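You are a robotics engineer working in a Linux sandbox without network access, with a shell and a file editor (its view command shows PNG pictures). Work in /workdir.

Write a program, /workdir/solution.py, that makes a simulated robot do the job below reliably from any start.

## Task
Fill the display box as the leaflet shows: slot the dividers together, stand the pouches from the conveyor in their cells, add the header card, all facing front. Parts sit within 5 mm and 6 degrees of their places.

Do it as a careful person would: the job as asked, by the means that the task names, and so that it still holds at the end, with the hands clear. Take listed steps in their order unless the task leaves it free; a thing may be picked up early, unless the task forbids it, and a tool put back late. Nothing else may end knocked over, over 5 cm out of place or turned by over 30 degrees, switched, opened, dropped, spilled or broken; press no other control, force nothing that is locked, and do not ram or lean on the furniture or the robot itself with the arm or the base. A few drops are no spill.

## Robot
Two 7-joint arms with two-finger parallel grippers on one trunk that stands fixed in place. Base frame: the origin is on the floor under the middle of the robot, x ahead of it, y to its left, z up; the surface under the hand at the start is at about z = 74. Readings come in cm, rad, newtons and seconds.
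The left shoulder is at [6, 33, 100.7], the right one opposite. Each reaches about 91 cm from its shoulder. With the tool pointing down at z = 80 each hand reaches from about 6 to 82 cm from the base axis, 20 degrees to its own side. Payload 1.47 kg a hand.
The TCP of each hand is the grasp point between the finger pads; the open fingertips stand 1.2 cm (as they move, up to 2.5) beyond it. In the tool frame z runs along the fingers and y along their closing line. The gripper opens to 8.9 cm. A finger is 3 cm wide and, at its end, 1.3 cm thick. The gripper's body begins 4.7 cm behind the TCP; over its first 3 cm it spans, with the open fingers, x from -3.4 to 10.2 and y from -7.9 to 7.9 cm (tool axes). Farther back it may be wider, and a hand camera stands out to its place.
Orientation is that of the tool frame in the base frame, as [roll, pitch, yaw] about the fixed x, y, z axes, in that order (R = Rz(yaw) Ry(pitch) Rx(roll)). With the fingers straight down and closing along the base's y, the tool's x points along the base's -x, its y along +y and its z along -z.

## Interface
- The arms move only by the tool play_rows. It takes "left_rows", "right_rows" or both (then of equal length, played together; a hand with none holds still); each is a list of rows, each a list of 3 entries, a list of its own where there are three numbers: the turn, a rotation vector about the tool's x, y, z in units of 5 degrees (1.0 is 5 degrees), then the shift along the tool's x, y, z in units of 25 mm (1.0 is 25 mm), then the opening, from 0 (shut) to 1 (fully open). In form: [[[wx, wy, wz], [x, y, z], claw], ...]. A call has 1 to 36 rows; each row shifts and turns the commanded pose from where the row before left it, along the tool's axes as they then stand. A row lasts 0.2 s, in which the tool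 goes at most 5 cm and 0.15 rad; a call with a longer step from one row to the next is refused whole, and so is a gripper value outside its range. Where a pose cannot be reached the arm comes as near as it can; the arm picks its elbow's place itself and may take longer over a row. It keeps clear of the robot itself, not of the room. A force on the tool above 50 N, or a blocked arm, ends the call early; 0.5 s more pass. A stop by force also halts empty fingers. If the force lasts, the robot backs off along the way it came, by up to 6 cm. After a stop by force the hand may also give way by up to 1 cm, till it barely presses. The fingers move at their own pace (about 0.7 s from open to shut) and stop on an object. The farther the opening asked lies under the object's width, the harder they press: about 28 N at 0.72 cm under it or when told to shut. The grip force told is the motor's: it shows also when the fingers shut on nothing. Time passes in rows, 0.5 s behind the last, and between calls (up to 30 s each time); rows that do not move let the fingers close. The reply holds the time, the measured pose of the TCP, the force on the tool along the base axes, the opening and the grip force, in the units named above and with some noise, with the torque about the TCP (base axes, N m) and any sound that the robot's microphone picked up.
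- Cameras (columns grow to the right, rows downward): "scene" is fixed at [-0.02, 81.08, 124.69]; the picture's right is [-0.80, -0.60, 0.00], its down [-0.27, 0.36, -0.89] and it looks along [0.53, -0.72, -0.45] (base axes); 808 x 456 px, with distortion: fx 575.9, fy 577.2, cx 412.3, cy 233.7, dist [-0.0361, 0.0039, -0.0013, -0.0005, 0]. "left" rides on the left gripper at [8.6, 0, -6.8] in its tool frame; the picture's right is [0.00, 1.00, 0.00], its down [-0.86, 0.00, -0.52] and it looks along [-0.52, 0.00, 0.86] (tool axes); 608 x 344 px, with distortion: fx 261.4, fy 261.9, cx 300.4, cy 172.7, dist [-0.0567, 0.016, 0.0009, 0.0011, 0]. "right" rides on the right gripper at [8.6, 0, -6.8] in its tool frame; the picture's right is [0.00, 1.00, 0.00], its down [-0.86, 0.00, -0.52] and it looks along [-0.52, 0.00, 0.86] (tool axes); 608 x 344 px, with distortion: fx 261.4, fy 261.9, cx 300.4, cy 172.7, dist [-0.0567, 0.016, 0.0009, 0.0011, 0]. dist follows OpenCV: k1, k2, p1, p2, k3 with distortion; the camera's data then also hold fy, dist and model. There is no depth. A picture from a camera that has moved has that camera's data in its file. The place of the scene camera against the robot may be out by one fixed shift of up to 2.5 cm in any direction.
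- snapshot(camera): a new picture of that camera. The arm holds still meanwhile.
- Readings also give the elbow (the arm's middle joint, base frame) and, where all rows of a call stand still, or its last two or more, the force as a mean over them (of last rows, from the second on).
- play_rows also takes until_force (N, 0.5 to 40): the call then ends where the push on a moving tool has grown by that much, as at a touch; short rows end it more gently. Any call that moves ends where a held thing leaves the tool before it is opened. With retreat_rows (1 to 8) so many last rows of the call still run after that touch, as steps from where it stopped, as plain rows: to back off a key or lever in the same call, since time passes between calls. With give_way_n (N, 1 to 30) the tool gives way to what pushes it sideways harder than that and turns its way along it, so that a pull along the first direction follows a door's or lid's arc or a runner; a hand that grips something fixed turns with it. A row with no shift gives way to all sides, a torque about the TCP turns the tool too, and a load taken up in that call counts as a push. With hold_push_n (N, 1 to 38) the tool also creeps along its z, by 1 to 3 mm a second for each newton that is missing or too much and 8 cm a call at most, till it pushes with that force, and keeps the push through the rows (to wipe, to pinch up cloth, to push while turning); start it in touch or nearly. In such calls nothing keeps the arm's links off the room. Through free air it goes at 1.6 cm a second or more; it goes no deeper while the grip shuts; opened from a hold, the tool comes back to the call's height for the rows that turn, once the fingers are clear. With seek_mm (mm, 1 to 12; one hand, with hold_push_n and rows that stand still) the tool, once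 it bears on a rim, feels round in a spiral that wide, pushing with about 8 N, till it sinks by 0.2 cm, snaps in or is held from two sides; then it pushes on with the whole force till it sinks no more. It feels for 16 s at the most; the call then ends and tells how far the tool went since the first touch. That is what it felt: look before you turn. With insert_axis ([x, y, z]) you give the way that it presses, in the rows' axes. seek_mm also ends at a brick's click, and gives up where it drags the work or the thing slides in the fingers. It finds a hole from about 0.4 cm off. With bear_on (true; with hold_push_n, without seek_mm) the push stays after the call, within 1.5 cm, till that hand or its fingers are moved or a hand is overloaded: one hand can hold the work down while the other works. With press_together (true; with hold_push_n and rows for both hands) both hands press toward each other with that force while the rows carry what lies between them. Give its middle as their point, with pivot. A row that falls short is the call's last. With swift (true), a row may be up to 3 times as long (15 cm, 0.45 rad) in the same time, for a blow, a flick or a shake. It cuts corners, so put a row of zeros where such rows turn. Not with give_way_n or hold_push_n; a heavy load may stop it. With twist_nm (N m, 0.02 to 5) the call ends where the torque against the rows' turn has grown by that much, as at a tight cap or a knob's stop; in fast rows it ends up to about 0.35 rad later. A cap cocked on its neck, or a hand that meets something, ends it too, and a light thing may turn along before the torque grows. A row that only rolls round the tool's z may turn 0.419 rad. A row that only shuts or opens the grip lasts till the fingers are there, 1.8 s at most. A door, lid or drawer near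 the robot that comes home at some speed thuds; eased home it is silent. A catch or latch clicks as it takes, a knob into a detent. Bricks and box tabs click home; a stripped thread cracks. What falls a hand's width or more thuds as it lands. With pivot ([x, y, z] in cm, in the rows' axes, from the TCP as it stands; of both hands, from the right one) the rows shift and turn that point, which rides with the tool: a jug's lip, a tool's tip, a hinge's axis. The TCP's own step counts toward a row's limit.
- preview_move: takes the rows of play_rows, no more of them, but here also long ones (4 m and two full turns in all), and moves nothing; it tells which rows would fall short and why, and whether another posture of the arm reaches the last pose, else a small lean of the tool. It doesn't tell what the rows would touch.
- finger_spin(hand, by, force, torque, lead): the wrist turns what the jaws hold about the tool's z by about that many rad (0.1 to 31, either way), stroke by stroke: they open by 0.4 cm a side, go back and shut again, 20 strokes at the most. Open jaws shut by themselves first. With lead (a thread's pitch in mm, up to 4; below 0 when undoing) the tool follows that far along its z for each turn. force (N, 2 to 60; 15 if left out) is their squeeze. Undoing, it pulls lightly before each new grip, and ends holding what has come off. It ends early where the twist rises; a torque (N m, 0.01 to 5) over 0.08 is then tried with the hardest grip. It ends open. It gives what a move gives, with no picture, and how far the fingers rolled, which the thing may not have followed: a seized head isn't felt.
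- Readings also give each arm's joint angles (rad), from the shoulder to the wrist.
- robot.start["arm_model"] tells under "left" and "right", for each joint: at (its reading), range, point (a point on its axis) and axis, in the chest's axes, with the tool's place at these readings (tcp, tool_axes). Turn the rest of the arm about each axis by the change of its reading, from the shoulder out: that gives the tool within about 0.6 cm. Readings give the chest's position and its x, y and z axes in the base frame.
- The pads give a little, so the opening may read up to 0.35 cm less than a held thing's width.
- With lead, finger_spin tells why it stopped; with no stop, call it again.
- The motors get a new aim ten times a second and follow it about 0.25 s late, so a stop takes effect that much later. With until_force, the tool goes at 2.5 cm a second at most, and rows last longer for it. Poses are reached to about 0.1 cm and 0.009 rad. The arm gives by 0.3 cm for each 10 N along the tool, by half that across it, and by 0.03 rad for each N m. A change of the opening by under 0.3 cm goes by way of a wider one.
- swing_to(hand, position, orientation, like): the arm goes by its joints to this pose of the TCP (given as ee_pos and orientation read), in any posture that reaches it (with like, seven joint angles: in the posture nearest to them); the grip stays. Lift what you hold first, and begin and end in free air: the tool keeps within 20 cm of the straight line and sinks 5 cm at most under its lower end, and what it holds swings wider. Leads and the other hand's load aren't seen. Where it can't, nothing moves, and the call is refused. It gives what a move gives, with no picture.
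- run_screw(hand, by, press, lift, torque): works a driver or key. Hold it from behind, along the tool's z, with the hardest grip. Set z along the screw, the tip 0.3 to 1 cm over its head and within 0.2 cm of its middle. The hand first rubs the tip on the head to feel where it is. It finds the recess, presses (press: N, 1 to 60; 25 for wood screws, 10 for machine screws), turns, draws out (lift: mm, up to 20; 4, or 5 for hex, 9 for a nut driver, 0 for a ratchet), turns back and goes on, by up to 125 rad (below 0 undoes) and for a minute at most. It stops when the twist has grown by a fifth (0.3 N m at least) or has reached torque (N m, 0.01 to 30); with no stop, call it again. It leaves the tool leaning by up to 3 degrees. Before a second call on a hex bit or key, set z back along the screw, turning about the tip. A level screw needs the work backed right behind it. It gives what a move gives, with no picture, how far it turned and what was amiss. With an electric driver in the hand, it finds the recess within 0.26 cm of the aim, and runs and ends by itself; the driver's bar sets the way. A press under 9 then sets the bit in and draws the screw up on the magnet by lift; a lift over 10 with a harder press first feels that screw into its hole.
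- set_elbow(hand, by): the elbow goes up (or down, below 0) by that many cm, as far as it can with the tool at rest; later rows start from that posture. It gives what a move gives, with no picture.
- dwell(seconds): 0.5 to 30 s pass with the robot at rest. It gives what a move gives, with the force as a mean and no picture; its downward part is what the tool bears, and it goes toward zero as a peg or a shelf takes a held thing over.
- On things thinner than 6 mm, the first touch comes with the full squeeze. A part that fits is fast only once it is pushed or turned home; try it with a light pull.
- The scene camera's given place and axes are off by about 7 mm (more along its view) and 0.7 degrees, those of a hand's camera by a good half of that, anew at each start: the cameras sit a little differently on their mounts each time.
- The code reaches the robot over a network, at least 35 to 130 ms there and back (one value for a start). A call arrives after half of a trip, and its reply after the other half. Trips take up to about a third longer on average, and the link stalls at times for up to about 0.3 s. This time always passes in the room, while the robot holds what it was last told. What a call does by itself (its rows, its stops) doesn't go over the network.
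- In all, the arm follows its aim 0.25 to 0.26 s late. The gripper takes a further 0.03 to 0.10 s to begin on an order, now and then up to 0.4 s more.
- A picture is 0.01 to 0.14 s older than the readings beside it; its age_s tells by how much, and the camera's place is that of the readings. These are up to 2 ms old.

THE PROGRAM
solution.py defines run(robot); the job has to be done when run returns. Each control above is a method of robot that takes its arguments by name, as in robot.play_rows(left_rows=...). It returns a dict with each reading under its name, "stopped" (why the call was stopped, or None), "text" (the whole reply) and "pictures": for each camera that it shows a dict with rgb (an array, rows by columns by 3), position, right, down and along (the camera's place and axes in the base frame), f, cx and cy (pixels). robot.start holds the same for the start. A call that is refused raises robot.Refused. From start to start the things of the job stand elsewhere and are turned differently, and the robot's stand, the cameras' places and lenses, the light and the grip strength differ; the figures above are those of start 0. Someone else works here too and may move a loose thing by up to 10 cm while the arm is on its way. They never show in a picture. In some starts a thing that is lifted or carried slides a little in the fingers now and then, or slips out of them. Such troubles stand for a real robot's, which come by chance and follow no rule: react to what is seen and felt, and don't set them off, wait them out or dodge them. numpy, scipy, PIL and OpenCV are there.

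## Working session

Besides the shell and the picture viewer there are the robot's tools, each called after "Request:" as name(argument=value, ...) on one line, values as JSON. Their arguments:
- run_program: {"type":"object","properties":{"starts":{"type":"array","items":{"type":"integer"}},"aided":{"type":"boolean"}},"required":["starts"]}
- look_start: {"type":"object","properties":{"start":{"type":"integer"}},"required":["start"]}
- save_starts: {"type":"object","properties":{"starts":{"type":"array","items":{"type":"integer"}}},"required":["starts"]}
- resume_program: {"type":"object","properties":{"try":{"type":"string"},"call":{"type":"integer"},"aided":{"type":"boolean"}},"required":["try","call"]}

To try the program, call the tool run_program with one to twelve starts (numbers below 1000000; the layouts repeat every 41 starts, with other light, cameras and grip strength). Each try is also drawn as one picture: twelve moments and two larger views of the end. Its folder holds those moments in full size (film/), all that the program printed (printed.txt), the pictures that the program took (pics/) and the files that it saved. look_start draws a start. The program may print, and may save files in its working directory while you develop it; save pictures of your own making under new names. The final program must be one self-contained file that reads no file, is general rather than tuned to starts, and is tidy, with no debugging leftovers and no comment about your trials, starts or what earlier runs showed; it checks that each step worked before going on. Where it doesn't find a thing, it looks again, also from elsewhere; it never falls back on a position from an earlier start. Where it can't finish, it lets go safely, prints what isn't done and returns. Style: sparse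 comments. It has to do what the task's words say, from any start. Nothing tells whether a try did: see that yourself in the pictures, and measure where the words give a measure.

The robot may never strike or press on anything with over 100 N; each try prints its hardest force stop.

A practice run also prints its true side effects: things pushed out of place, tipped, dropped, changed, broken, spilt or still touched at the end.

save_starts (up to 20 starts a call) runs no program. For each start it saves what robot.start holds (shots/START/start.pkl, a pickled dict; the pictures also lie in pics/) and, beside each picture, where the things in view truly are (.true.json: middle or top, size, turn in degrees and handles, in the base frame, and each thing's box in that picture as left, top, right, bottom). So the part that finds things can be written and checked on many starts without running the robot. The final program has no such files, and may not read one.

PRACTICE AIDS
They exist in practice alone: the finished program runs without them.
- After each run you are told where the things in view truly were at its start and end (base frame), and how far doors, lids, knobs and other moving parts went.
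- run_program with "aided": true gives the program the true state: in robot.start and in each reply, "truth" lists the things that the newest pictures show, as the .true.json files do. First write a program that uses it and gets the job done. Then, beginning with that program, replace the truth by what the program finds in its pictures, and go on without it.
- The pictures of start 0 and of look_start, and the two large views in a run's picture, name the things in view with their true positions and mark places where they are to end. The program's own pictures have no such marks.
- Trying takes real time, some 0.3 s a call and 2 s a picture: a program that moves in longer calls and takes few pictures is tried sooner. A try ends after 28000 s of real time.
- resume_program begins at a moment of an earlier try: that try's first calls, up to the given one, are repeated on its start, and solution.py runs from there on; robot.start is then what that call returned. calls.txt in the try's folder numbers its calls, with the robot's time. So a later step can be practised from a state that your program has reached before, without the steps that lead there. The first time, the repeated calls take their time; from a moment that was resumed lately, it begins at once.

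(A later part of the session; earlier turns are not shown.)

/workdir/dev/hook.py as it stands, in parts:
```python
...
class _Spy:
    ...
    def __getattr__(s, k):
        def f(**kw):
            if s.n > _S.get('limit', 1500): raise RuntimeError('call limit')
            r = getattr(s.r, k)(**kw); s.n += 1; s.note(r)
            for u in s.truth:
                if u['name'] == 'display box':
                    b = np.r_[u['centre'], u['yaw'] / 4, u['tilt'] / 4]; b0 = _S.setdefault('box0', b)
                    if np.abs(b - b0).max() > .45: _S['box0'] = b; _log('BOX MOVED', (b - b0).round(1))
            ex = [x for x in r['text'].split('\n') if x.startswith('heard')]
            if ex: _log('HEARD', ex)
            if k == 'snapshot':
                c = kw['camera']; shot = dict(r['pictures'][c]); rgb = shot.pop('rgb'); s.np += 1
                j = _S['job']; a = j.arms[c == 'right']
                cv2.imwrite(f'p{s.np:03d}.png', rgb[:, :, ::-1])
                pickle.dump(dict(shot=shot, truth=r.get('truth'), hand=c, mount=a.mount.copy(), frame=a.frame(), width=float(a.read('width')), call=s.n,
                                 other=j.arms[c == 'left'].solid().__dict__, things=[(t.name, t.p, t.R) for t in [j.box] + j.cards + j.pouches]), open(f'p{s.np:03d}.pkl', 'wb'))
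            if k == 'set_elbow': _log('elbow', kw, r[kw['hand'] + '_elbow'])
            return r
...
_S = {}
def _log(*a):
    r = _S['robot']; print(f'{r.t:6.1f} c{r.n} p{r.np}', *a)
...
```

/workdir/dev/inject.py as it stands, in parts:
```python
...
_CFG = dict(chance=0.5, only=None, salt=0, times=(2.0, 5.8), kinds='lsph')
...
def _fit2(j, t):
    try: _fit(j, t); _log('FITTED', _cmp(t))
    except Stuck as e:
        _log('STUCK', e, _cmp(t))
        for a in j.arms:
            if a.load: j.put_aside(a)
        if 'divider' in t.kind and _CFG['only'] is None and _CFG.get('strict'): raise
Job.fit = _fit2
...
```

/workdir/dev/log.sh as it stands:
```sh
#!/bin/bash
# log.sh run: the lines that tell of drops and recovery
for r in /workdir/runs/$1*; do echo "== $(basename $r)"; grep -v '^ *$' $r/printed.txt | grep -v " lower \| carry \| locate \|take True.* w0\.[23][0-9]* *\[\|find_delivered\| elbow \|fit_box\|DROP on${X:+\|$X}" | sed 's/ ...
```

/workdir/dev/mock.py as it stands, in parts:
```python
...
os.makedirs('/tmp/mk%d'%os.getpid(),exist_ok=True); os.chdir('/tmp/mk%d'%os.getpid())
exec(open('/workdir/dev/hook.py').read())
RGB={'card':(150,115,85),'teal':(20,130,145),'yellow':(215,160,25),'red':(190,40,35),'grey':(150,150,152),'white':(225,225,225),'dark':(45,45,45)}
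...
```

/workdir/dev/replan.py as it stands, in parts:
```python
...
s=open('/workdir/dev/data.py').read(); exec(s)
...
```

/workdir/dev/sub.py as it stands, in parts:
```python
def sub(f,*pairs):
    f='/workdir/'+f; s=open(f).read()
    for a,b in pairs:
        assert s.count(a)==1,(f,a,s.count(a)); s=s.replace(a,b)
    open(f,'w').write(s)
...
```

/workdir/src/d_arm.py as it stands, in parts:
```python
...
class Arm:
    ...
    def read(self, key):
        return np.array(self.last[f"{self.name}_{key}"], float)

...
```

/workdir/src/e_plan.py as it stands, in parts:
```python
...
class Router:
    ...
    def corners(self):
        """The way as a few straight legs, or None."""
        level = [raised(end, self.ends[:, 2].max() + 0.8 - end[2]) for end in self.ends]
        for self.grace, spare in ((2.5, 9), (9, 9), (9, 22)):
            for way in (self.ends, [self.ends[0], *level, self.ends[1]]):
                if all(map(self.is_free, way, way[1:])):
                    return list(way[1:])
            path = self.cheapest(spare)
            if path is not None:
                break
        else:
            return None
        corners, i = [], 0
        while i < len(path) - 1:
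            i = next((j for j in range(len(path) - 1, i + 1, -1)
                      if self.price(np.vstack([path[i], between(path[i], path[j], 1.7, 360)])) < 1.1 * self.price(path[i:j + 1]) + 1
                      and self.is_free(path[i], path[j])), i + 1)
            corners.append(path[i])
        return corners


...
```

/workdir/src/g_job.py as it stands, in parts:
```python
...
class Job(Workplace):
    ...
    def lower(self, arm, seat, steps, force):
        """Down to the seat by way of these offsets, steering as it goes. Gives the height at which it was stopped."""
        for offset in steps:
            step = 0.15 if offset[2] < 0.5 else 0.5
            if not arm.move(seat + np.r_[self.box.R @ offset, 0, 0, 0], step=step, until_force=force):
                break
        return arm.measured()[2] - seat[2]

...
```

Request:
run_program(starts=[32,33,34,35,36,37], aided=true)

```text
start 32: the program ran to its end; ended at 463 s after 190 calls; force stops 0; side effects: none; picture: runs/026_start32/film.png
truly, at the start (base frame, cm): long divider strip middle [41.5, 40.5, 77.5], turned -90.0 degrees; short divider strip middle [44.0, -17.0, 77.6], turned -90.0 degrees; long divider strip middle [47.0, 40.5, 77.5], turned -90.0 degrees; short divider strip middle [50.0, -17.0, 77.6], turned -90.0 degrees; header card middle [52.9, 40.5, 83.8], turned -90.0 degrees; mini pouch middle [63.7, 51.7, 85.5], turned 64.0 degrees; mini pouch middle [64.4, 36.6, 85.5], turned -157.0 degrees; mini pouch middle [65.3, 27.8, 85.5], turned -82.0 degrees; mini pouch middle [65.9, 18.5, 85.5], turned -95.0 degrees; mini pouch middle [64.0, 8.8, 85.5], turned -87.0 degrees; mini pouch middle [64.6, 1.0, 85.5], turned 6.0 degrees; mini pouch middle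 [64.7, -13.1, 85.5], turned 20.0 degrees; mini pouch middle [65.6, -21.5, 85.5], turned -86.0 degrees; mini pouch middle [63.1, -30.7, 85.5], turned -90.0 degrees; display box middle [47.4, 10.0, 77.7], turned -90.0 degrees
truly, at the end (base frame, cm): long divider strip middle [49.6, 9.9, 77.1], turned -90.0 degrees; short divider strip middle [47.3, 13.9, 77.2], turned 0.0 degrees; long divider strip middle [44.9, 9.9, 77.1], turned -90.0 degrees; short divider strip middle [47.3, 6.0, 77.1], turned 0.0 degrees; header card middle [52.9, 40.5, 83.8], turned -90.0 degrees; mini pouch middle [63.7, 51.7, 85.5], turned 64.0 degrees; mini pouch middle [64.4, 36.6, 85.5], turned -157.0 degrees; mini pouch middle [65.3, 27.8, 85.5], turned -82.0 degrees; mini pouch middle [65.9, 18.5, 85.5], turned -95.0 degrees; mini pouch middle [64.0, 8.8, 85.5], turned -87.0 degrees; mini pouch middle [64.6, 1.0, 85.5], turned 6.0 degrees; mini pouch middle [64.7, -13.1, 85.5], turned 20.0 degrees; mini pouch middle [65.6, -21.5, 85.5], turned -86.0 degrees; mini pouch middle [63.1, -30.7, 85.5], turned -90.0 degrees; nut pouch middle [23.8, -92.5, 92.8], turned -87.0 degrees

start 33: the program ran to its end; ended at 1393 s after 521 calls; force stops 2, the hardest at 50 N; side effects: short strip on the floor; display box is still touched; picture: runs/026_start33/film.png
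truly, at the start (base frame, cm): long divider strip middle [36.5, 40.5, 77.5], turned -90.0 degrees; short divider strip middle [39.0, -17.0, 77.6], turned -90.0 degrees; long divider strip middle [42.0, 40.5, 77.5], turned -90.0 degrees; short divider strip middle [45.0, -17.0, 77.6], turned -90.0 degrees; header card middle [47.9, 40.5, 83.8], turned -90.0 degrees; mini pouch middle [60.1, 49.1, 85.5], turned -93.0 degrees; mini pouch middle [59.7, 39.0, 85.5], turned -100.0 degrees; mini pouch middle [60.6, 30.0, 85.5], turned -81.0 degrees; mini pouch middle [60.3, 20.1, 85.5], turned -100.0 degrees; mini pouch middle [59.7, 9.9, 85.5], turned -81.0 degrees; mini pouch middle [60.0, -1.1, 85.5], turned -105.0 degrees; mini pouch middle [59.5, -10.5, 85.5], turned -87.0 degrees; mini pouch middle [59.2, -20.6, 85.5], turned -78.0 degrees; mini pouch middle [59.8, -31.7, 85.5], turned -88.0 degrees; display box middle [42.4, 10.0, 77.7], turned -90.0 degrees
truly, at the end (base frame, cm): long divider strip middle [38.3, -5.0, 80.5], turned 88.0 degrees; long divider strip middle [28.3, 10.4, 77.1], turned -7.0 degrees; short divider strip middle [43.1, 6.5, 79.9], turned -34.0 degrees; header card middle [48.1, 40.5, 83.8], turned -90.0 degrees; mini pouch middle [60.1, 49.1, 85.5], turned -93.0 degrees; mini pouch middle [59.7, 39.0, 85.5], turned -100.0 degrees; mini pouch middle [60.6, 30.0, 85.5], turned -81.0 degrees; mini pouch middle [60.3, 20.1, 85.5], turned -100.0 degrees; mini pouch middle [59.7, 9.9, 85.5], turned -81.0 degrees; mini pouch middle [60.0, -1.1, 85.5], turned -105.0 degrees; mini pouch middle [59.5, -10.5, 85.5], turned -87.0 degrees; mini pouch middle [59.2, -20.6, 85.5], turned -78.0 degrees; mini pouch middle [59.8, -31.7, 85.5],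 turned -88.0 degrees; display box middle [28.1, 7.6, 77.7], turned 173.0 degrees; nut pouch middle [18.8, -92.5, 92.8], turned -87.0 degrees

start 34: the program ran to its end; ended at 798 s after 328 calls; force stops 1, the hardest at 50 N; side effects: none; picture: runs/026_start34/film.png
truly, at the start (base frame, cm): long divider strip middle [31.5, 30.5, 77.5], turned -90.0 degrees; short divider strip middle [34.0, -27.0, 77.6], turned -90.0 degrees; long divider strip middle [37.0, 30.5, 77.5], turned -90.0 degrees; short divider strip middle [40.0, -27.0, 77.6], turned -90.0 degrees; header card middle [42.9, 30.5, 83.8], turned -90.0 degrees; mini pouch middle [53.2, 42.4, 85.5], turned -96.0 degrees; mini pouch middle [54.3, 29.0, 85.5], turned -95.0 degrees; mini pouch middle [55.0, 18.5, 85.5], turned -84.0 degrees; mini pouch middle [55.0, 7.4, 85.5], turned -84.0 degrees; mini pouch middle [53.7, -2.0, 85.5], turned -100.0 degrees; mini pouch middle [55.1, -12.6, 85.5], turned -90.0 degrees; mini pouch middle [54.6, -22.2, 85.5], turned -84.0 degrees; mini pouch middle [55.0, -31.5, 85.5], turned -83.0 degrees; mini pouch middle [55.2, -51.1, 85.5], turned 114.0 degrees; display box middle [37.4, 0.0, 77.7], turned -90.0 degrees; display leaflet middle [77.4, -5.0, 96.3], turned -90.0 degrees
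truly, at the end (base frame, cm): long divider strip middle [39.5, -22.4, 81.1], turned -171.0 degrees; short divider strip middle [34.5, -18.6, 80.2], turned -171.0 degrees; long divider strip middle [38.6, -17.7, 80.9], turned -171.0 degrees; short divider strip middle [34.8, -20.8, 83.1], turned 101.0 degrees; header card middle [42.9, 30.5, 83.8], turned -90.0 degrees; mini pouch middle [53.2, 42.4, 85.5], turned -96.0 degrees; mini pouch middle [54.3, 29.0, 85.5], turned -95.0 degrees; mini pouch middle [55.0, 18.5, 85.5], turned -84.0 degrees; mini pouch middle [55.0, 7.4, 85.5], turned -84.0 degrees; mini pouch middle [55.9, -3.8, 85.5], turned -89.0 degrees; mini pouch middle [58.7, -16.6, 85.5], turned -117.0 degrees; mini pouch middle [53.3, -37.3, 85.5], turned -21.0 degrees; mini pouch middle [55.2, -51.1, 85.5], turned 114.0 degrees

start 35: the program ran to its end; ended at 956 s after 521 calls; force stops 0; side effects: short strip is still touched; picture: runs/026_start35/film.png
truly, at the start (base frame, cm): long divider strip middle [46.5, 30.5, 77.5], turned -90.0 degrees; short divider strip middle [49.0, -27.0, 77.6], turned -90.0 degrees; long divider strip middle [52.0, 30.5, 77.5], turned -90.0 degrees; short divider strip middle [55.0, -27.0, 77.6], turned -90.0 degrees; header card middle [57.9, 30.5, 83.8], turned -90.0 degrees; mini pouch middle [69.6, 40.4, 85.5], turned 3.0 degrees; mini pouch middle [71.4, 31.1, 85.5], turned -96.0 degrees; mini pouch middle [70.1, 23.6, 85.5], turned -13.0 degrees; mini pouch middle [70.3, 11.7, 85.5], turned -103.0 degrees; mini pouch middle [70.2, -0.9, 85.5], turned -82.0 degrees; mini pouch middle [71.6, -9.4, 85.5], turned -10.0 degrees; mini pouch middle [69.7, -19.1, 85.5], turned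 -14.0 degrees; mini pouch middle [69.8, -29.6, 85.5], turned -80.0 degrees; mini pouch middle [71.1, -47.9, 85.5], turned 34.0 degrees; display box middle [52.4, 0.0, 77.7], turned -90.0 degrees
truly, at the end (base frame, cm): long divider strip middle [54.4, 0.1, 77.1], turned -90.0 degrees; short divider strip middle [52.0, 1.5, 76.2], turned -90.0 degrees; long divider strip middle [49.7, 0.2, 77.2], turned -90.0 degrees; short divider strip middle [52.2, -3.8, 82.3], turned 0.0 degrees; header card middle [58.1, 30.5, 83.8], turned -90.0 degrees; mini pouch middle [69.6, 40.4, 85.5], turned 3.0 degrees; mini pouch middle [71.4, 31.1, 85.5], turned -96.0 degrees; mini pouch middle [70.1, 23.6, 85.5], turned -13.0 degrees; mini pouch middle [70.3, 11.7, 85.5], turned -103.0 degrees; mini pouch middle [70.2, -0.9, 85.5], turned -82.0 degrees; mini pouch middle [71.6, -9.4, 85.5], turned -10.0 degrees; mini pouch middle [69.7, -19.1, 85.5], turned -14.0 degrees; mini pouch middle [69.8, -29.6, 85.5], turned -80.0 degrees; mini pouch middle [71.1, -47.9, 85.5], turned 34.0 degrees; display box middle [52.4, 0.0, 77.7], turned -90.0 degrees; display leaflet middle [92.4, -5.0, 96.3], turned -90.0 degrees

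start 36: the program ran to its end; ended at 985 s after 387 calls; force stops 0; side effects: none; picture: runs/026_start36/film.png
truly, at the start (base frame, cm): long divider strip middle [46.5, 45.5, 77.5], turned -90.0 degrees; short divider strip middle [49.0, -12.0, 77.6], turned -90.0 degrees; long divider strip middle [52.0, 45.5, 77.5], turned -90.0 degrees; short divider strip middle [55.0, -12.0, 77.6], turned -90.0 degrees; header card middle [57.9, 45.5, 83.8], turned -90.0 degrees; mini pouch middle [69.5, 53.7, 85.5], turned -101.0 degrees; mini pouch middle [69.8, 42.0, 85.5], turned -145.0 degrees; mini pouch middle [70.6, 32.5, 85.5], turned -83.0 degrees; mini pouch middle [70.2, 22.5, 85.5], turned -99.0 degrees; mini pouch middle [70.0, 13.5, 85.5], turned -87.0 degrees; mini pouch middle [68.8, 2.9, 85.5], turned -176.0 degrees; mini pouch middle [68.8, -7.6, 85.5], turned -90.0 degrees; mini pouch middle [69.8, -16.4, 85.5], turned -83.0 degrees; mini pouch middle [70.7, -34.7, 85.5], turned -157.0 degrees; display box middle [52.4, 15.0, 77.7], turned -90.0 degrees
truly, at the end (base frame, cm): long divider strip middle [54.1, 14.0, 78.3], turned -92.0 degrees; short divider strip middle [49.7, 7.3, 80.7], turned 177.0 degrees; long divider strip middle [49.3, 14.2, 77.8], turned -92.0 degrees; short divider strip middle [51.6, 10.2, 78.4], turned 178.0 degrees; header card middle [58.1, 45.5, 83.8], turned -90.0 degrees; mini pouch middle [69.5, 53.7, 85.5], turned -101.0 degrees; mini pouch middle [69.8, 42.0, 85.5], turned -145.0 degrees; mini pouch middle [70.6, 32.5, 85.5], turned -83.0 degrees; mini pouch middle [70.2, 22.5, 85.5], turned -99.0 degrees; mini pouch middle [70.0, 13.5, 85.5], turned -87.0 degrees; mini pouch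 middle [68.8, 2.9, 85.5], turned -176.0 degrees; mini pouch middle [68.8, -7.6, 85.5], turned -90.0 degrees; mini pouch middle [69.8, -16.4, 85.5], turned -83.0 degrees; mini pouch middle [70.7, -34.7, 85.5], turned -157.0 degrees; nut pouch middle [28.8, -87.5, 92.8], turned -87.0 degrees; nut pouch middle [10.8, -87.5, 92.8], turned -93.0 degrees

start 37: the program ran to its end; ended at 703 s after 262 calls; force stops 0; side effects: none; picture: runs/026_start37/film.png
truly, at the start (base frame, cm): long divider strip middle [46.5, 30.5, 77.5], turned -90.0 degrees; short divider strip middle [49.0, -27.0, 77.6], turned -90.0 degrees; long divider strip middle [52.0, 30.5, 77.5], turned -90.0 degrees; short divider strip middle [55.0, -27.0, 77.6], turned -90.0 degrees; header card middle [57.9, 30.5, 83.8], turned -90.0 degrees; mini pouch middle [71.0, 42.7, 85.5], turned 127.0 degrees; mini pouch middle [69.0, 24.7, 85.5], turned 55.0 degrees; mini pouch middle [71.6, 16.8, 85.5], turned -10.0 degrees; mini pouch middle [71.7, 6.2, 85.5], turned 180.0 degrees; mini pouch middle [69.4, -1.8, 85.5], turned -85.0 degrees; mini pouch middle [70.0, -11.5, 85.5], turned -97.0 degrees; mini pouch middle [70.7, -19.5, 85.5], turned 158.0 degrees; mini pouch middle [69.8, -28.9, 85.5], turned -88.0 degrees; mini pouch middle [68.7, -46.7, 85.5], turned 1.0 degrees; display box middle [52.4, 0.0, 77.7], turned -90.0 degrees
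truly, at the end (base frame, cm): long divider strip middle [54.5, 0.1, 77.1], turned -90.0 degrees; short divider strip middle [52.2, 4.0, 77.2], turned 0.0 degrees; long divider strip middle [49.8, 0.1, 77.1], turned -90.0 degrees; short divider strip middle [52.2, -3.9, 77.1], turned -180.0 degrees; header card middle [57.9, 30.5, 83.8], turned -90.0 degrees; mini pouch middle [71.0, 42.7, 85.5], turned 127.0 degrees; mini pouch middle [69.0, 24.7, 85.5], turned 55.0 degrees; mini pouch middle [71.6, 16.8, 85.5], turned -10.0 degrees; mini pouch middle [71.7, 6.2, 85.5], turned 180.0 degrees; mini pouch middle [69.4, -1.8, 85.5], turned -85.0 degrees; mini pouch middle [70.0, -11.5, 85.5], turned -97.0 degrees; mini pouch middle [70.7, -19.5, 85.5], turned 158.0 degrees; mini pouch middle [69.8, -28.9, 85.5], turned -88.0 degrees; mini pouch middle [68.7, -46.7, 85.5], turned 1.0 degrees
```

```bash
cd /workdir && cat > dev/drops.sh <<'P'
#!/bin/bash
# drops.sh run: one line for each slip, search result and outcome
for r in /workdir/runs/$1*; do echo "== $(basename $r)"; grep "SLIP\|search\|FITTED\|STUCK\|BOX MOVED\|Error\|shove\|put_aside\|take False\|Stopped\|unwind" $r/printed.txt | sed 's/ \[[0-9.]*s\]$//; s/  */ /g; s/ divider//; s/^ *[0-9.]* c[0-9]* //; s/\[ /[/g; s/has_lost //; s/search .* TRUE/ lies/; s/FITTED \([a-z]*\).*ERR/FITTED \1/; s/ after .*moved//' | cut -c1-${W:-110} | uniq -f1 | tail -${N:-40}; done
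P
chmod +x dev/drops.sh; dev/drops.sh 026
```

```text
== 026_start32
p25 SLIP long [7.97 -30.51 6.52]
p27  lies ['[1.6 0.8 6. ] y-89 T14']
p31 FITTED long [-0.07 0.09 0. ] dy-180 T0
p35 FITTED long [-0.12 0.08 0. ] dy0 T0
p38 SLIP short [2.31 16.56 7.54]
p40  lies ['[-1. -8.8 6.7] y-90 T41']
p44 FITTED short [-0.05 0.04 0. ] dy0 T0
p48 FITTED short [-0.07 0.11 0. ] dy0 T0
== 026_start33
p32 take False left [90. -0. -1.] long at [0.3 30.5 3.5] y-90 t1 ERR [0.14 0.04 -0.05] dy0 T5 w1.96 
p35 SLIP long [-5.46 -22.34 7.77]
p37  lies ['[-5.9 22.1 4.7] y-99 T91', '[-6. 14.2 6.2] y-107 T93']
p47 put_aside [-0.84 -46.55 9.42]
p50 BOX MOVED [0.1 0.5 1. 0. 1. ]
p50 BOX MOVED [0. -0.3 -0.7 0. -0.8]
p53 take False left [266. -37. 41.] long at [0.2 -39.7 14.6] y-64 t56 ERR [-1.02 3.35 -2.21] dy-3 T49 w2.02 
p54 put_aside [0.86 -48.08 9.98]
p58  lies ['[-9.3 -42.8 0.1] y-47 T90', '[3.2 -47.4 0.1] y-53 T90']
p65 FITTED long [-0.14 0.03 0. ] dy0 T0
p68 SLIP short [2.46 6.11 8.87]
p70  lies ['[1.2 -15.7 4.5] y-121 T103']
p78 put_aside [0.05 -48.7 10.99]
p80  lies ['[1.3 -15.7 4.5] y-120 T103']
p90 BOX MOVED [-0.1 0.4 0.9 0.2 0.8]
p90 BOX MOVED [0.2 -0.4 -0.5 -0.2 -0.2]
p90 BOX MOVED [-0.1 0.2 0.5 0. 0.5]
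p90 BOX MOVED [0.2 0.1 -0.4 -0.2 -0.5]
p90 BOX MOVED [0.1 0. 0.4 0. 0.5]
p90 BOX MOVED [-0.5 0.1 0.1 0.2 0.2]
p90 BOX MOVED [0.1 -0.1 -0.6 0. -0.8]
p90 BOX MOVED [0. 0.1 0.6 0.2 0.5]
p90 BOX MOVED [0.1 0.3 1.7 0. 1. ]
p90 BOX MOVED [1.2 -16.9 8.5 -18.8 13.8]
p90 BOX MOVED [-13.5 15.2 -11.5 83.8 -16. ]
p90 put_aside [-2.51 -21.83 14.17]
p92  lies ['[-12.9 -15.8 -73.9] y87 T90']
p107 unwind right [-0.68 -0.32 0.02 1.98 0.01 1.48 -0.14]
p112  lies ['[-12.9 -15.8 -73.9] y87 T90']
p113 unwind left [-0.68 -0.33 0.02 1.99 0.01 1.48 -0.14]
p114 STUCK a short is not in sight short divider at [-3.1 -21.7 7.5] y90 t6 ERR [-6.1 5.99 3.85] dy-180 T0
p117 BOX MOVED [-1.3 -1.2 0. 0.8 0. ]
p117 SLIP short [-2.96 23.46 7.16]
p117 BOX MOVED [-0.8 -0.4 0. -0.2 0. ]
p119  lies ['[-12.9 -15.8 -73.9] y87 T90', '[1.5 -4.3 6.1] y-40 T39']
p127  lies ['[-12.9 -15.8 -73.9] y87 T90', '[1.3 -4.4 6.1] y-34 T40']
p139  lies ['[-12.9 -15.8 -73.9] y87 T90', '[1.1 -3.7 5.9] y-34 T44']
 try: _fit(j, t); _log('FITTED', _cmp(t))
 if s.n > _S.get('limit', 1500): raise RuntimeError('call limit')
RuntimeError: call limit
== 026_start34
p57 BOX MOVED [0. -0.3 2.8 0. 0.8]
p57 BOX MOVED [0.3 0.1 -1. 0. 0. ]
p57 BOX MOVED [0. 0.1 -0.6 0. -0.8]
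p57 BOX MOVED [0.1 -0.1 -0.6 0.2 -0.8]
p57 BOX MOVED [0. 0. 2.1 -0.5 1.5]
p57 BOX MOVED [-0.2 0.3 -0.8 0.2 0. ]
p57 BOX MOVED [0.1 -0.2 -0.7 0. -0.8]
p57 BOX MOVED [-0.1 -0.1 -0.6 0. -0.5]
p57 BOX MOVED [-0.2 0.5 2.2 -0.2 1.2]
p57 BOX MOVED [0.1 -0.6 -0.2 0. 0.2]
p57 BOX MOVED [0. 0. -0.8 0. -0.2]
p57 BOX MOVED [0.1 0. -0.6 0.2 -0.8]
p57 BOX MOVED [0. 0. -0.6 0. -0.8]
p57 BOX MOVED [-0.1 -0.2 2.1 0. 1.8]
p57 BOX MOVED [-0.2 0.3 -0.8 -0.2 -0.2]
p57 BOX MOVED [-0.1 0. -0.6 0.2 -0.8]
p57 BOX MOVED [0.1 0.1 -0.6 0. -0.8]
p57 BOX MOVED [0.1 0.1 -0.1 0. 0.5]
p57 BOX MOVED [0.2 -0.1 0.1 -0.2 0.8]
p57 BOX MOVED [-0.4 -0.1 3. 0. 0.2]
p57 BOX MOVED [0.5 0. -0.1 0. 0. ]
p57 BOX MOVED [0. 0. -0.9 0. 0.2]
p57 BOX MOVED [0. 0.1 -0.6 0. -0.2]
p57 BOX MOVED [0.1 0. -0.8 0. -0.5]
p57 BOX MOVED [-0.1 0.1 -0.5 0. 0.5]
p57 BOX MOVED [0. -0.2 2.9 0. -0.2]
p57 BOX MOVED [0. 0. 2. 0. 0.]
p57 BOX MOVED [6.4 -27.2 -1.5 67.8 1.5]
p57 BOX MOVED [-0.1 0. 1.3 0. -0.8]
p57 BOX MOVED [0.2 -0.1 -1.1 -0.2 0.5]
p57 put_aside [3.15 -31.58 16.7 ]
p59  lies ['[3.1 -24.7 7.4] y177 T11', '[3.1 -27. 10.3] y90 T6']
p59 BOX MOVED [-0.8 0.3 -0.3 0.2 0.2]
p60 BOX MOVED [-2.1 6.7 -0.4 -87.2 0. ]
p67  lies ['[-0.1 -18.7 6.8] y-171 T11', '[0.3 -20.7 9.8] y101 T6']
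p68 BOX MOVED [-4.4 0.2 -0.9 0.8 0. ]
p69 BOX MOVED [1.7 -0.2 0.4 -1. 0. ]
p79  lies ['[-2.7 -18.7 6.3] y-172 T11', '[-2.3 -20.8 9.2] y101 T7']
p80 unwind left [-0.65 -0.33 0.01 1.99 -0. 1.48 -0.12]
p83 STUCK a short is not in sight short divider at [3.4 -27. 10.3] y-90 t2 ERR [5.62 -6.08 1.06] dy169 T7
== 026_start35
p25 SLIP long [3.99 -27.72 7.37]
p27  lies ['[-1.9 6.5 6.9] y-90 T19']
p31 FITTED long [-0.01 0.04 0. ] dy180 T0
p34 SLIP long [-2.36 -25.95 7.46]
p36  lies ['[-2.3 3.8 6.4] y-90 T16']
p40 FITTED long [-0.15 0.05 0. ] dy-0 T0
p43 SLIP short [2.61 28.03 7.15]
p45  lies ['[0.5 1.2 3.1] y-80 T12']
p47 shove False short at [-0. 1.2 3.3] y100 t22 ERR [-0.5 0. 0.19] dy180 T12
p47 STUCK a short can't be reached short divider at [-0. 1.2 3.3] y100 t22 ERR [-0.5 0. 0.19] dy180 T12
p58 put_aside [3.25 -31.2 10. ]
p58 unwind right [-0.66 -0.34 -0. 2. 0.01 1.49 -0.14]
p61 SLIP short [0.32 3.51 7.25]
p63  lies ['[0.4 1.4 2.6] y-90 T39', '[3.1 -26.8 3.6] y-90 T0']
p72 put_aside [3.06 -22.18 10.09]
p77 BOX MOVED [-0.2 0. 0.3 0. 0.5]
p77 BOX MOVED [0. 0.1 -0.3 0. -0.5]
p77 put_aside [3.04 -31.61 10.17]
 try: _fit(j, t); _log('FITTED', _cmp(t))
 if s.n > _S.get('limit', 1500): raise RuntimeError('call limit')
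RuntimeError: call limit
== 026_start36
p20 FITTED long [-0.12 0.05 -0. ] dy0 T0
p24 FITTED long [-0.11 -0.06 -0. ] dy0 T0
p27 SLIP short [2.32 16.44 7.44]
p29  lies ['[-0.9 -8.7 6.7] y-90 T42']
p36 unwind left [-0.68 -0.33 0.02 2. 0.01 1.48 -0.14]
p37  lies ['[-0.9 -8.7 6.7] y-90 T42']
p45 STUCK a short is not in sight short divider at [-0.9 -10.6 11. ] y-90 t0 ERR [0.01 -1.82 4.29] dy0 T42
p48 SLIP short [-7.85 4.6 5.75]
p50  lies ['[-0.9 -8.7 6.7] y-90 T42', '[-10.9 -21. 3.7] y179 T16']
p63 put_aside [-3.09 53.23 9.33]
p68 BOX MOVED [-0.2 -0.3 3.4 0.2 0.5]
p68 BOX MOVED [-0.2 0.1 -1.1 -0.2 0.5]
p68 BOX MOVED [-0.1 0. -1. 0. -0.8]
p68 BOX MOVED [0.3 0.1 -0.1 0. 1. ]
p68 BOX MOVED [-0.1 -0.1 0.1 0. -0.5]
p68 BOX MOVED [-0.1 0. 0. 0. -0.5]
p68 BOX MOVED [0.3 0. -0.1 0. 1. ]
p68 BOX MOVED [-0.1 0. 0.1 0. -0.5]
p68 BOX MOVED [0. 0.1 -0.1 0. 0.5]
p68 BOX MOVED [-0.2 -0.2 4.1 0. 0.5]
p68 BOX MOVED [0.2 -0.2 -4.7 -0.2 -1. ]
p77 BOX MOVED [0. -0.5 0.1 0. 0. ]
p80  lies ['[-1.9 -6.9 5.8] y177 T93', '[-0.1 -3.9 3.6] y178 T4']
p84 FITTED short [0.19 -0.13 -0.19] dy1 T4
== 026_start37
p26 FITTED long [-0.13 0.13 -0. ] dy0 T0
p29 SLIP long [-2.21 -30.67 7.21]
p31  lies ['[-0.5 1.9 3.5] y-90 T90']
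p58 FITTED long [-0.02 0.11 -0. ] dy-180 T0
p61 SLIP short [2.31 6.28 7.37]
p63  lies ['[-0.9 -20.1 3.5] y-90 T7']
p67 FITTED short [-0.18 -0.03 0. ] dy-180 T0
p71 FITTED short [-0.11 -0.07 -0. ] dy0 T0
```

```bash
cd /workdir && F='s/ \[[0-9.]*s\]$//; s/  */ /g; s/ divider at//; s/^ *[0-9.]* c//; s/\[ /[/g; s/doubt.*//'; echo 33; grep -v "^ *$\|find_deliv\|elbow\|fit_box\| locate " runs/026_start33/printed.txt | sed "$F" | cut -c1-150 | head -42; echo 34;  grep -v "^ *$\|find_deliv\|elbow\|fit_box\| locate " runs/026_start34/printed.txt | sed "$F" | cut -c1-150 | head -48
```

```text
33
35 p16 confirm NO short [2.9 -26.9 5.8] y90 t6 ERR [-0.1 0.11 2.18] dy180 T0 [0. 0.]
35 p16 confirm NO short [2.5 -26.6 8.9] y88 t165 ERR [-0.54 0.47 5.31] dy178 T0 [9.76 0. ]
59 p25 take True left [270. -0. 1.] long [-5.6 30.5 3.5] y-90 t1 ERR [-0.17 0.05 -0.05] dy-0 T1 w0.27 
60 p25 DROP on purpose
62 p25 has_lost SLIP long divider after 5.5 s, moved [2.13 -12.83 7.53]
62 p25 carry False long [-3.3 17.7 11.1] y-90 t0 ERR [-0.1 -4.48 4.6 ] dy0 T14 w0.26
69 p27 search 214 [-0.3 22.2 1.1] t111 | 205 [0. 21. 0.9] t86 TRUE ['[-1.5 22.1 5.7] y-87 T48', '[0.2 30.5 3.6] y-90 T5']
74 p29 pin_down True long [-2. 21.8 2.7] y90 t62 ERR [-0.48 -0.27 -3.02] dy177 T48
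74 p29 relay_plan None
74 p29 shove False long [-2. 21.8 2.7] y90 t62 ERR [-0.48 -0.27 -3.02] dy177 T48
74 p29 STUCK a long divider can't be reached long [-2. 21.8 2.7] y90 t62 ERR [-0.48 -0.27 -3.02] dy177 T48
82 p32 take False left [90. -0. -1.] long [0.3 30.5 3.5] y-90 t1 ERR [0.14 0.04 -0.05] dy0 T5 w1.96 
91 p35 take True left [90. 0. -2.] long [0.3 30.6 3.5] y-90 t2 ERR [0.15 0.16 -0.05] dy0 T3 w0.31 
92 p35 DROP on purpose
94 p35 has_lost SLIP long divider after 7.4 s, moved [-5.46 -22.34 7.77]
94 p35 carry False long [-5.2 8.3 11.3] y-90 t2 ERR [0.81 -5.89 5.08] dy17 T93 w0.01
101 p37 search 330 [-7.8 14.4 4.9] t71 | 323 [-7.5 15.4 4.7] t63 TRUE ['[-5.9 22.1 4.7] y-99 T91', '[-6. 14.2 6.2] y-107 T93']
105 p39 pin_down True long [-7.3 14.5 6.1] y-100 t98 ERR [-1.23 0.34 -0.11] dy7 T93
105 p39 relay_plan ((6.5), 'left', (5.5), 0, ([-4., -22., 12.]))
110 p40 take True left [80. -22. 9.] long [-7.1 14.5 6.5] y-101 t99 ERR [0.18 0.13 0.15] dy-2 T92 w5.56 
112 p40 carry True long [-4.2 -22.3 12.1] y40 t35 ERR [-0.19 0.07 -0.07] dy-0 T27 w5.56
118 p42 check_hold long [-4.1 -22.6 12.1] y40 t32 ERR [-0.1 -0.25 -0.12] dy0 T27
125 p43 take True right [226. 11. 30.] long [-4.1 -22.6 12.1] y41 t33 ERR [-0.21 -0.28 -0.05] dy1 T33 w0.72 
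127 p43 carry True long [-2.5 0. 10.2] y90 t1 ERR [0.1 -0.35 0.09] dy0 T1 w0.62
132 p44 lower 5.55 F[0.8 -0.2 -0.8] long [-2.3 -0. 8.7] y90 t0 ERR [0.12 -0.3 0.05] dy0 T0 w0.62
139 p45 lower 5.52 F[0.2 -0.2 -0.1] long [-2.3 0.1 8.6] y90 t0 ERR [0.15 -0.31 0.12] dy0 T0 w0.62
140 p45 relay_plan ((11.1), 'right', 0.6, 0, ([7., -20., 17.]))
142 p45 carry True long [7.5 -19.9 17. ] y-80 t19 ERR [-0.16 0.22 0.21] dy0 T19 w0.62
147 p47 check_hold long [7.3 -20.1 16.9] y-79 t20 ERR [-0.32 0.05 0.07] dy1 T19
149 p47 carry True long [-0.5 -46.9 5.5] y-46 t0 ERR [-0.18 -0.03 -0.01] dy0 T1 w0.62
155 p47 put_aside [-0.84 -46.55 9.42]
165 p50 take True right [135. -0. -0.] long [-0.7 -46.6 2.8] y-45 t1 ERR [-0.17 -0. -0.05] dy-0 T0 w0.59 
167 p50 BOX MOVED [0.1 0.5 1. 0. 1. ]
167 p50 play right FAIL stopped in row 21 (right hand): the force on the tool passed its limit at 50 N (the readings are from after the stop); the com
168 p50 BOX MOVED [0. -0.3 -0.7 0. -0.8]
168 p50 play right FAIL None want [41.9 -21.02 88.26 91.54 2.41 -1.18] off [-0.91 -0.03 -0.92 0.8 0.52 -2. ] spare 31.7 roll -111/-109 bend 50/50
168 p50 carry False long [-1.2 -31.2 11.2] y-87 t4 ERR [-1.02 4.76 -1.98] dy-9 T35 w1.13
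168 p50 relay_plan ((10.8), 'right', 0.59, 0, ([-1., -38., 15.]))
170 p50 play right FAIL None want [42.57 -27.53 90.71 95.73 4.16 -30.68] off [0.45 -0.03 0.68 -1.09 -0.65 2.62] spare 19.6 roll -92/-94 bend 85/85
172 p50 carry True long [-0.5 -37.9 15. ] y-82 t31 ERR [-1.71 4.62 -1.73] dy-18 T45 w0.61
177 p52 confirm NO long [-0.8 -38.6 14.8] y-68 t33 ERR [-2.03 3.94 -1.91] dy-4 T45 [6753.26 0.93]
177 p52 pin_down True long [0.2 -39.7 14.6] y-64 t54 ERR [-1.07 2.83 -2.15] dy0 T45
34
47 p19 take True right [270. 5. 0.] long [-5.6 30.5 3.5] y-90 t0 ERR [-0.04 -0. -0.05] dy-0 T0 w0.3 
49 p19 carry True long [2.3 -0.2 10.3] y-90 t0 ERR [0.05 -0.04 -0. ] dy-0 T1 w0.3
58 p20 lower 0.06 F[-0.6 -0.9 1.3] long [2.4 0. 3.2] y-90 t0 ERR [-0.01 -0.06 -0.04] dy-0 T0 w0.3
64 p20 lower -0.03 F[-0.7 0.9 1.6] 
65 p20 FITTED long [2.3 0. 3.1] y-90 t0 ERR [0.04 0.02 0. ] dy-0 T0
76 p23 take True left [270. 0. 0.] long [-0.1 30.5 3.6] y-90 t0 ERR [0.04 -0. -0.05] dy-0 T0 w0.28 
77 p23 DROP on purpose
79 p23 has_lost SLIP long divider after 7.4 s, moved [-2.23 -30.26 6.5 ]
79 p23 carry False long [-2.3 0.2 10. ] y-90 t0 ERR [0.12 0.13 6.94] dy-0 T0 w0.01
85 p23 lower -0.03 F[-0.3 0.3 0.9] 
86 p23 FITTED long [-2.4 -0. 3.1] y-90 t0 ERR [-0.05 -0.07 0. ] dy-0 T0
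96 p26 take True left [90. 0. -0.] short [-2.9 -27. 3.5] y-90 t0 ERR [0.04 0.04 -0.05] dy0 T0 w0.27 
97 p26 DROP on purpose
99 p26 has_lost SLIP short divider after 6.7 s, moved [2.3 26.69 7.36]
99 p26 carry False short [-0.7 -0.3 10.9] y-89 t0 ERR [0.6 3.82 7.82] dy1 T16 w0.02
106 p28 search 24 [-6.3 -0.7 2.9] t24 | 19 [-6.4 1.8 4.3] t22 TRUE ['[-1.3 -4.1 3.1] y-90 T16']
111 p30 search 11 [-2.2 -2. 3.2] t4 | 5 [-3.1 -4.1 1.4] t91 TRUE ['[-1.3 -4.1 3.1] y-90 T16']
111 p30 climb crease score 18 views 4
111 p30 confirm NO short [-2.3 -2. 3.1] y-90 t4 ERR [-0.98 2.1 -0.02] dy0 T16 [5100.02 1. ]
111 p30 pin_down False short [-2.3 -2. 3.1] y-90 t4 ERR [-0.98 2.1 -0.02] dy0 T16
115 p32 search 59 [-1.2 -3.7 3.4] t17 | 20 [-2.5 -5.8 3. ] t8 TRUE ['[-1.3 -4.1 3.1] y-90 T16']
115 p32 climb crease score 79 views 5
115 p32 confirm NO short [-1.2 -3.8 3.4] y91 t16 ERR [0.07 0.35 0.28] dy-179 T16 [16868.86 1. ]
115 p32 pin_down False short [-1.2 -3.8 3.4] y91 t16 ERR [0.07 0.35 0.28] dy-179 T16
123 p36 search 42 [7.8 4.1 2.6] t2 | 40 [7.8 2.4 2.9] t9 TRUE ['[-1.3 -4.1 3.1] y-90 T16']
128 p38 search 23 [7.4 2.4 3.2] t3 | 22 [7.4 2.1 3.2] t4 TRUE ['[-1.3 -4.1 3.1] y-90 T16']
128 p38 climb crease score 25 views 5
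128 p38 confirm NO short [7.4 2.4 3.2] y90 t3 ERR [8.68 6.48 0.08] dy180 T16 [491.25 1. ]
128 p38 pin_down False short [7.4 2.4 3.2] y90 t3 ERR [8.68 6.48 0.08] dy180 T16
132 p40 search 69 [-1.5 -4.1 3. ] t10 | 18 [-4. -2.4 3.4] t40 TRUE ['[-1.3 -4.1 3.1] y-90 T16']
132 p40 climb crease score 119 views 5
132 p40 pin_down True short [-1.4 -4.1 2.9] y89 t14 ERR [-0.07 -0. -0.19] dy179 T16
132 p40 relay_plan None
132 p40 shove False short [-1.4 -4.1 2.9] y89 t14 ERR [-0.07 -0. -0.19] dy179 T16
132 p40 STUCK a short divider can't be reached short [-1.4 -4.1 2.9] y89 t14 ERR [-0.07 -0. -0.19] dy179 T16
142 p43 take True right [270. 0. -0.] short [3. -27. 3.5] y-90 t0 ERR [-0.02 -0.03 -0.05] dy-0 T0 w0.29 
143 p43 DROP on purpose
145 p43 has_lost SLIP short divider after 8.3 s, moved [-8.73 23.43 7.39]
145 p43 carry False short [-1. -8.3 10.9] y180 t0 ERR [-0.04 -0.02 2.22] dy-0 T1 w0.3
152 p45 search 96 [-0.9 -8.3 8.5] t1 | 74 [0.4 -6.4 8.9] t38 TRUE ['[-1.3 -4.1 3.1] y-90 T16', '[-1. -8.4 8.7] y180 T1']
156 p47 search 183 [-0.9 -8.3 8.6] t1 | 179 [-1.1 -8.5 8.8] t3 TRUE ['[-1.3 -4.1 3.1] y-90 T16', '[-1. -8.4 8.7] y180 T1']
156 p47 climb crease score 221 views 4
156 p47 pin_down True short [-1.1 -8.4 8.7] y-0 t1 ERR [-0.1 0.06 -0.04] dy180 T1
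160 p48 take True right [180. -1. 0.] short [-1.1 -8.4 8.7] y-0 t1 ERR [-0.1 -0.04 -0.04] dy180 T1 w0.31 
162 p48 carry True short [0. -3.9 10. ] y-0 t0 ERR [-0.09 -0. -0.08] dy180 T0 w0.31
169 p49 lower 4.00 F[-0.2 0.2 0.8] short [0.1 -4. 7.1] y-0 t0 ERR [-0.04 0. -0.17] dy180 T1 w0.3
178 p50 lower 3.90 F[0.3 0.5 0.5] short [0.1 -3.9 7.1] y-0 t1 ERR [-0.13 -0.04 -0.25] dy180 T2 w0.3
179 p50 relay_plan None
```

```bash
cd /workdir && python3 - <<'P'
exec(open('/workdir/dev/sub.py').read())
sub('src/e_plan.py',('''        for self.grace, spare in ((2.5, 9), (9, 9), (9, 22)):
            for way in (self.ends, [self.ends[0], *level, self.ends[1]]):
                if all(map(self.is_free, way, way[1:])):
                    return list(way[1:])
''','''        for self.grace, way in itertools.product((2.5, 9), (self.ends, [self.ends[0], *level, self.ends[1]])):
            if all(map(self.is_free, way, way[1:])):
                return list(way[1:])
        for self.grace, spare in ((2.5, 9), (9, 9), (9, 22)):
'''))
sub('src/g_job.py',('step = 0.15 if offset[2] < 0.5 else 0.5','step = 0.15 if offset[2] < 0.5 else 0.3'))
sub('dev/inject.py',("if 'divider' in t.kind and _CFG['only'] is None and _CFG.get('strict'): raise","if 'divider' in t.kind: raise"))
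sub('dev/hook.py',("if np.abs(b - b0).max() > .45: _S['box0'] = b; _log('BOX MOVED', (b - b0).round(1))","if np.abs(b - b0).max() > .45 and s.np != _S.get('boxp'): _S['box0'] = b; _S['boxp'] = s.np; _log('BOX MOVED', (b - b0).round(1))"))
P
./build.sh; cat dev/t14.py | head -20; python3 -c "
import cv2,numpy as np
ims=[cv2.imread(f'runs/026_start{s}/p{k:03d}.png') for s,k in ((33,26),(33,27),(33,28),(33,29),(36,28),(36,29))]
cv2.imwrite('dev/v.png',np.vstack([np.hstack(ims[i:i+2]) for i in (0,2,4)]))"; N=100 dev/log.sh 026_start36 | sed -n 3,16p
```

```text
import sys; sys.argv=['x','021_start29']
exec(open('/workdir/dev/replan.py').read())
j,W=job_at('021_start29',23); t=W[2] if abs(j.box.local(W[2].p)[0])<1 else W[1]; arm=j.arms[0]
print([ (x.name,j.box.local(x.p).round(1)) for x in W[1:6]])
j.arms[1].last=dict(j.arms[1].last,right_ee_pos=[36,-56,110]); 
plan=j.direct_plan(t,0); g=plan.grasp; pose=g.poses(arm,t.p,t.R); print(pose,g.p)
def at(pose): arm.aim=pose; arm.frame=lambda:(pose[:3],attitude(pose))
at(pose); arm.load,arm.hold,arm.held_width=t,(-g.held_p@g.held_R,g.held_R.T),.3
def move(*goals,**k):
    for q in goals: print('  move',j.box.local(q[:3]).round(1),q[3:].round(),k)
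    at(goals[-1]); return True
arm.move=move
j.carry(arm,j.holding_at(arm,plan.goal[0]+[0,0,7],plan.goal[1]))
p24 FITTED long [-2.5 0. 3.1] y-90 t0 ERR [-0.11 -0.06 -0. ] dy0 T0
p27 has_lost SLIP short divider after 6.7 s, moved [2.32 16.44 7.44]
p29 search 52 [-0.9 -6.2 3.2] t1 | 41 [-0.8 -6. 9.1] t26 TRUE ['[-0.9 -8.7 6.7] y-90 T42']
p31 search 39 [-0.8 -8.3 8.6] t165 | 27 [-0.9 -6.2 2.7] t0 TRUE ['[-0.9 -8.7 6.7] y-90 T42']
p31 climb crease score 35 views 4
p31 confirm NO short [-0.8 -8.4 8.5] y-90 t16 ERR [0.09 0.39 1.77] dy-0 T42 [25125.01 0.96]
p31 pin_down False short [-0.8 -8.4 8.5] y-90 t16 ERR [0.09 0.39 1.77] dy-0 T42
p33 search 66 [-7.6 -14.9 2.6] t27 | 62 [-7.2 -13.4 2.3] t23 TRUE ['[-0.9 -8.7 6.7] y-90 T42']
p33 confirm NO short [-7.2 -14.7 2.2] y-106 t35 ERR [-6.26 -5.97 -4.55] dy-16 T42 [2975. 0.88]
p33 pin_down False short [-7.2 -14.7 2.2] y-106 t35 ERR [-6.26 -5.97 -4.55] dy-16 T42
p36 unwind left [-0.68 -0.33 0.02 2. 0.01 1.48 -0.14]
p37 search -9 [-1. -6.1 3.2] t5 | -9 [-13.3 -52. 4.6] t69 TRUE ['[-0.9 -8.7 6.7] y-90 T42']
p45 search -21 [-1. -5.2 3. ] t174 | -37 [15.5 -20.4 0.5] t98 TRUE ['[-0.9 -8.7 6.7] y-90 T42']
p45 STUCK a short divider is not in sight short [-0.9 -10.6 11. ] y-90 t0 ERR [0.01 -1.82 4.29] dy0 T42
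```

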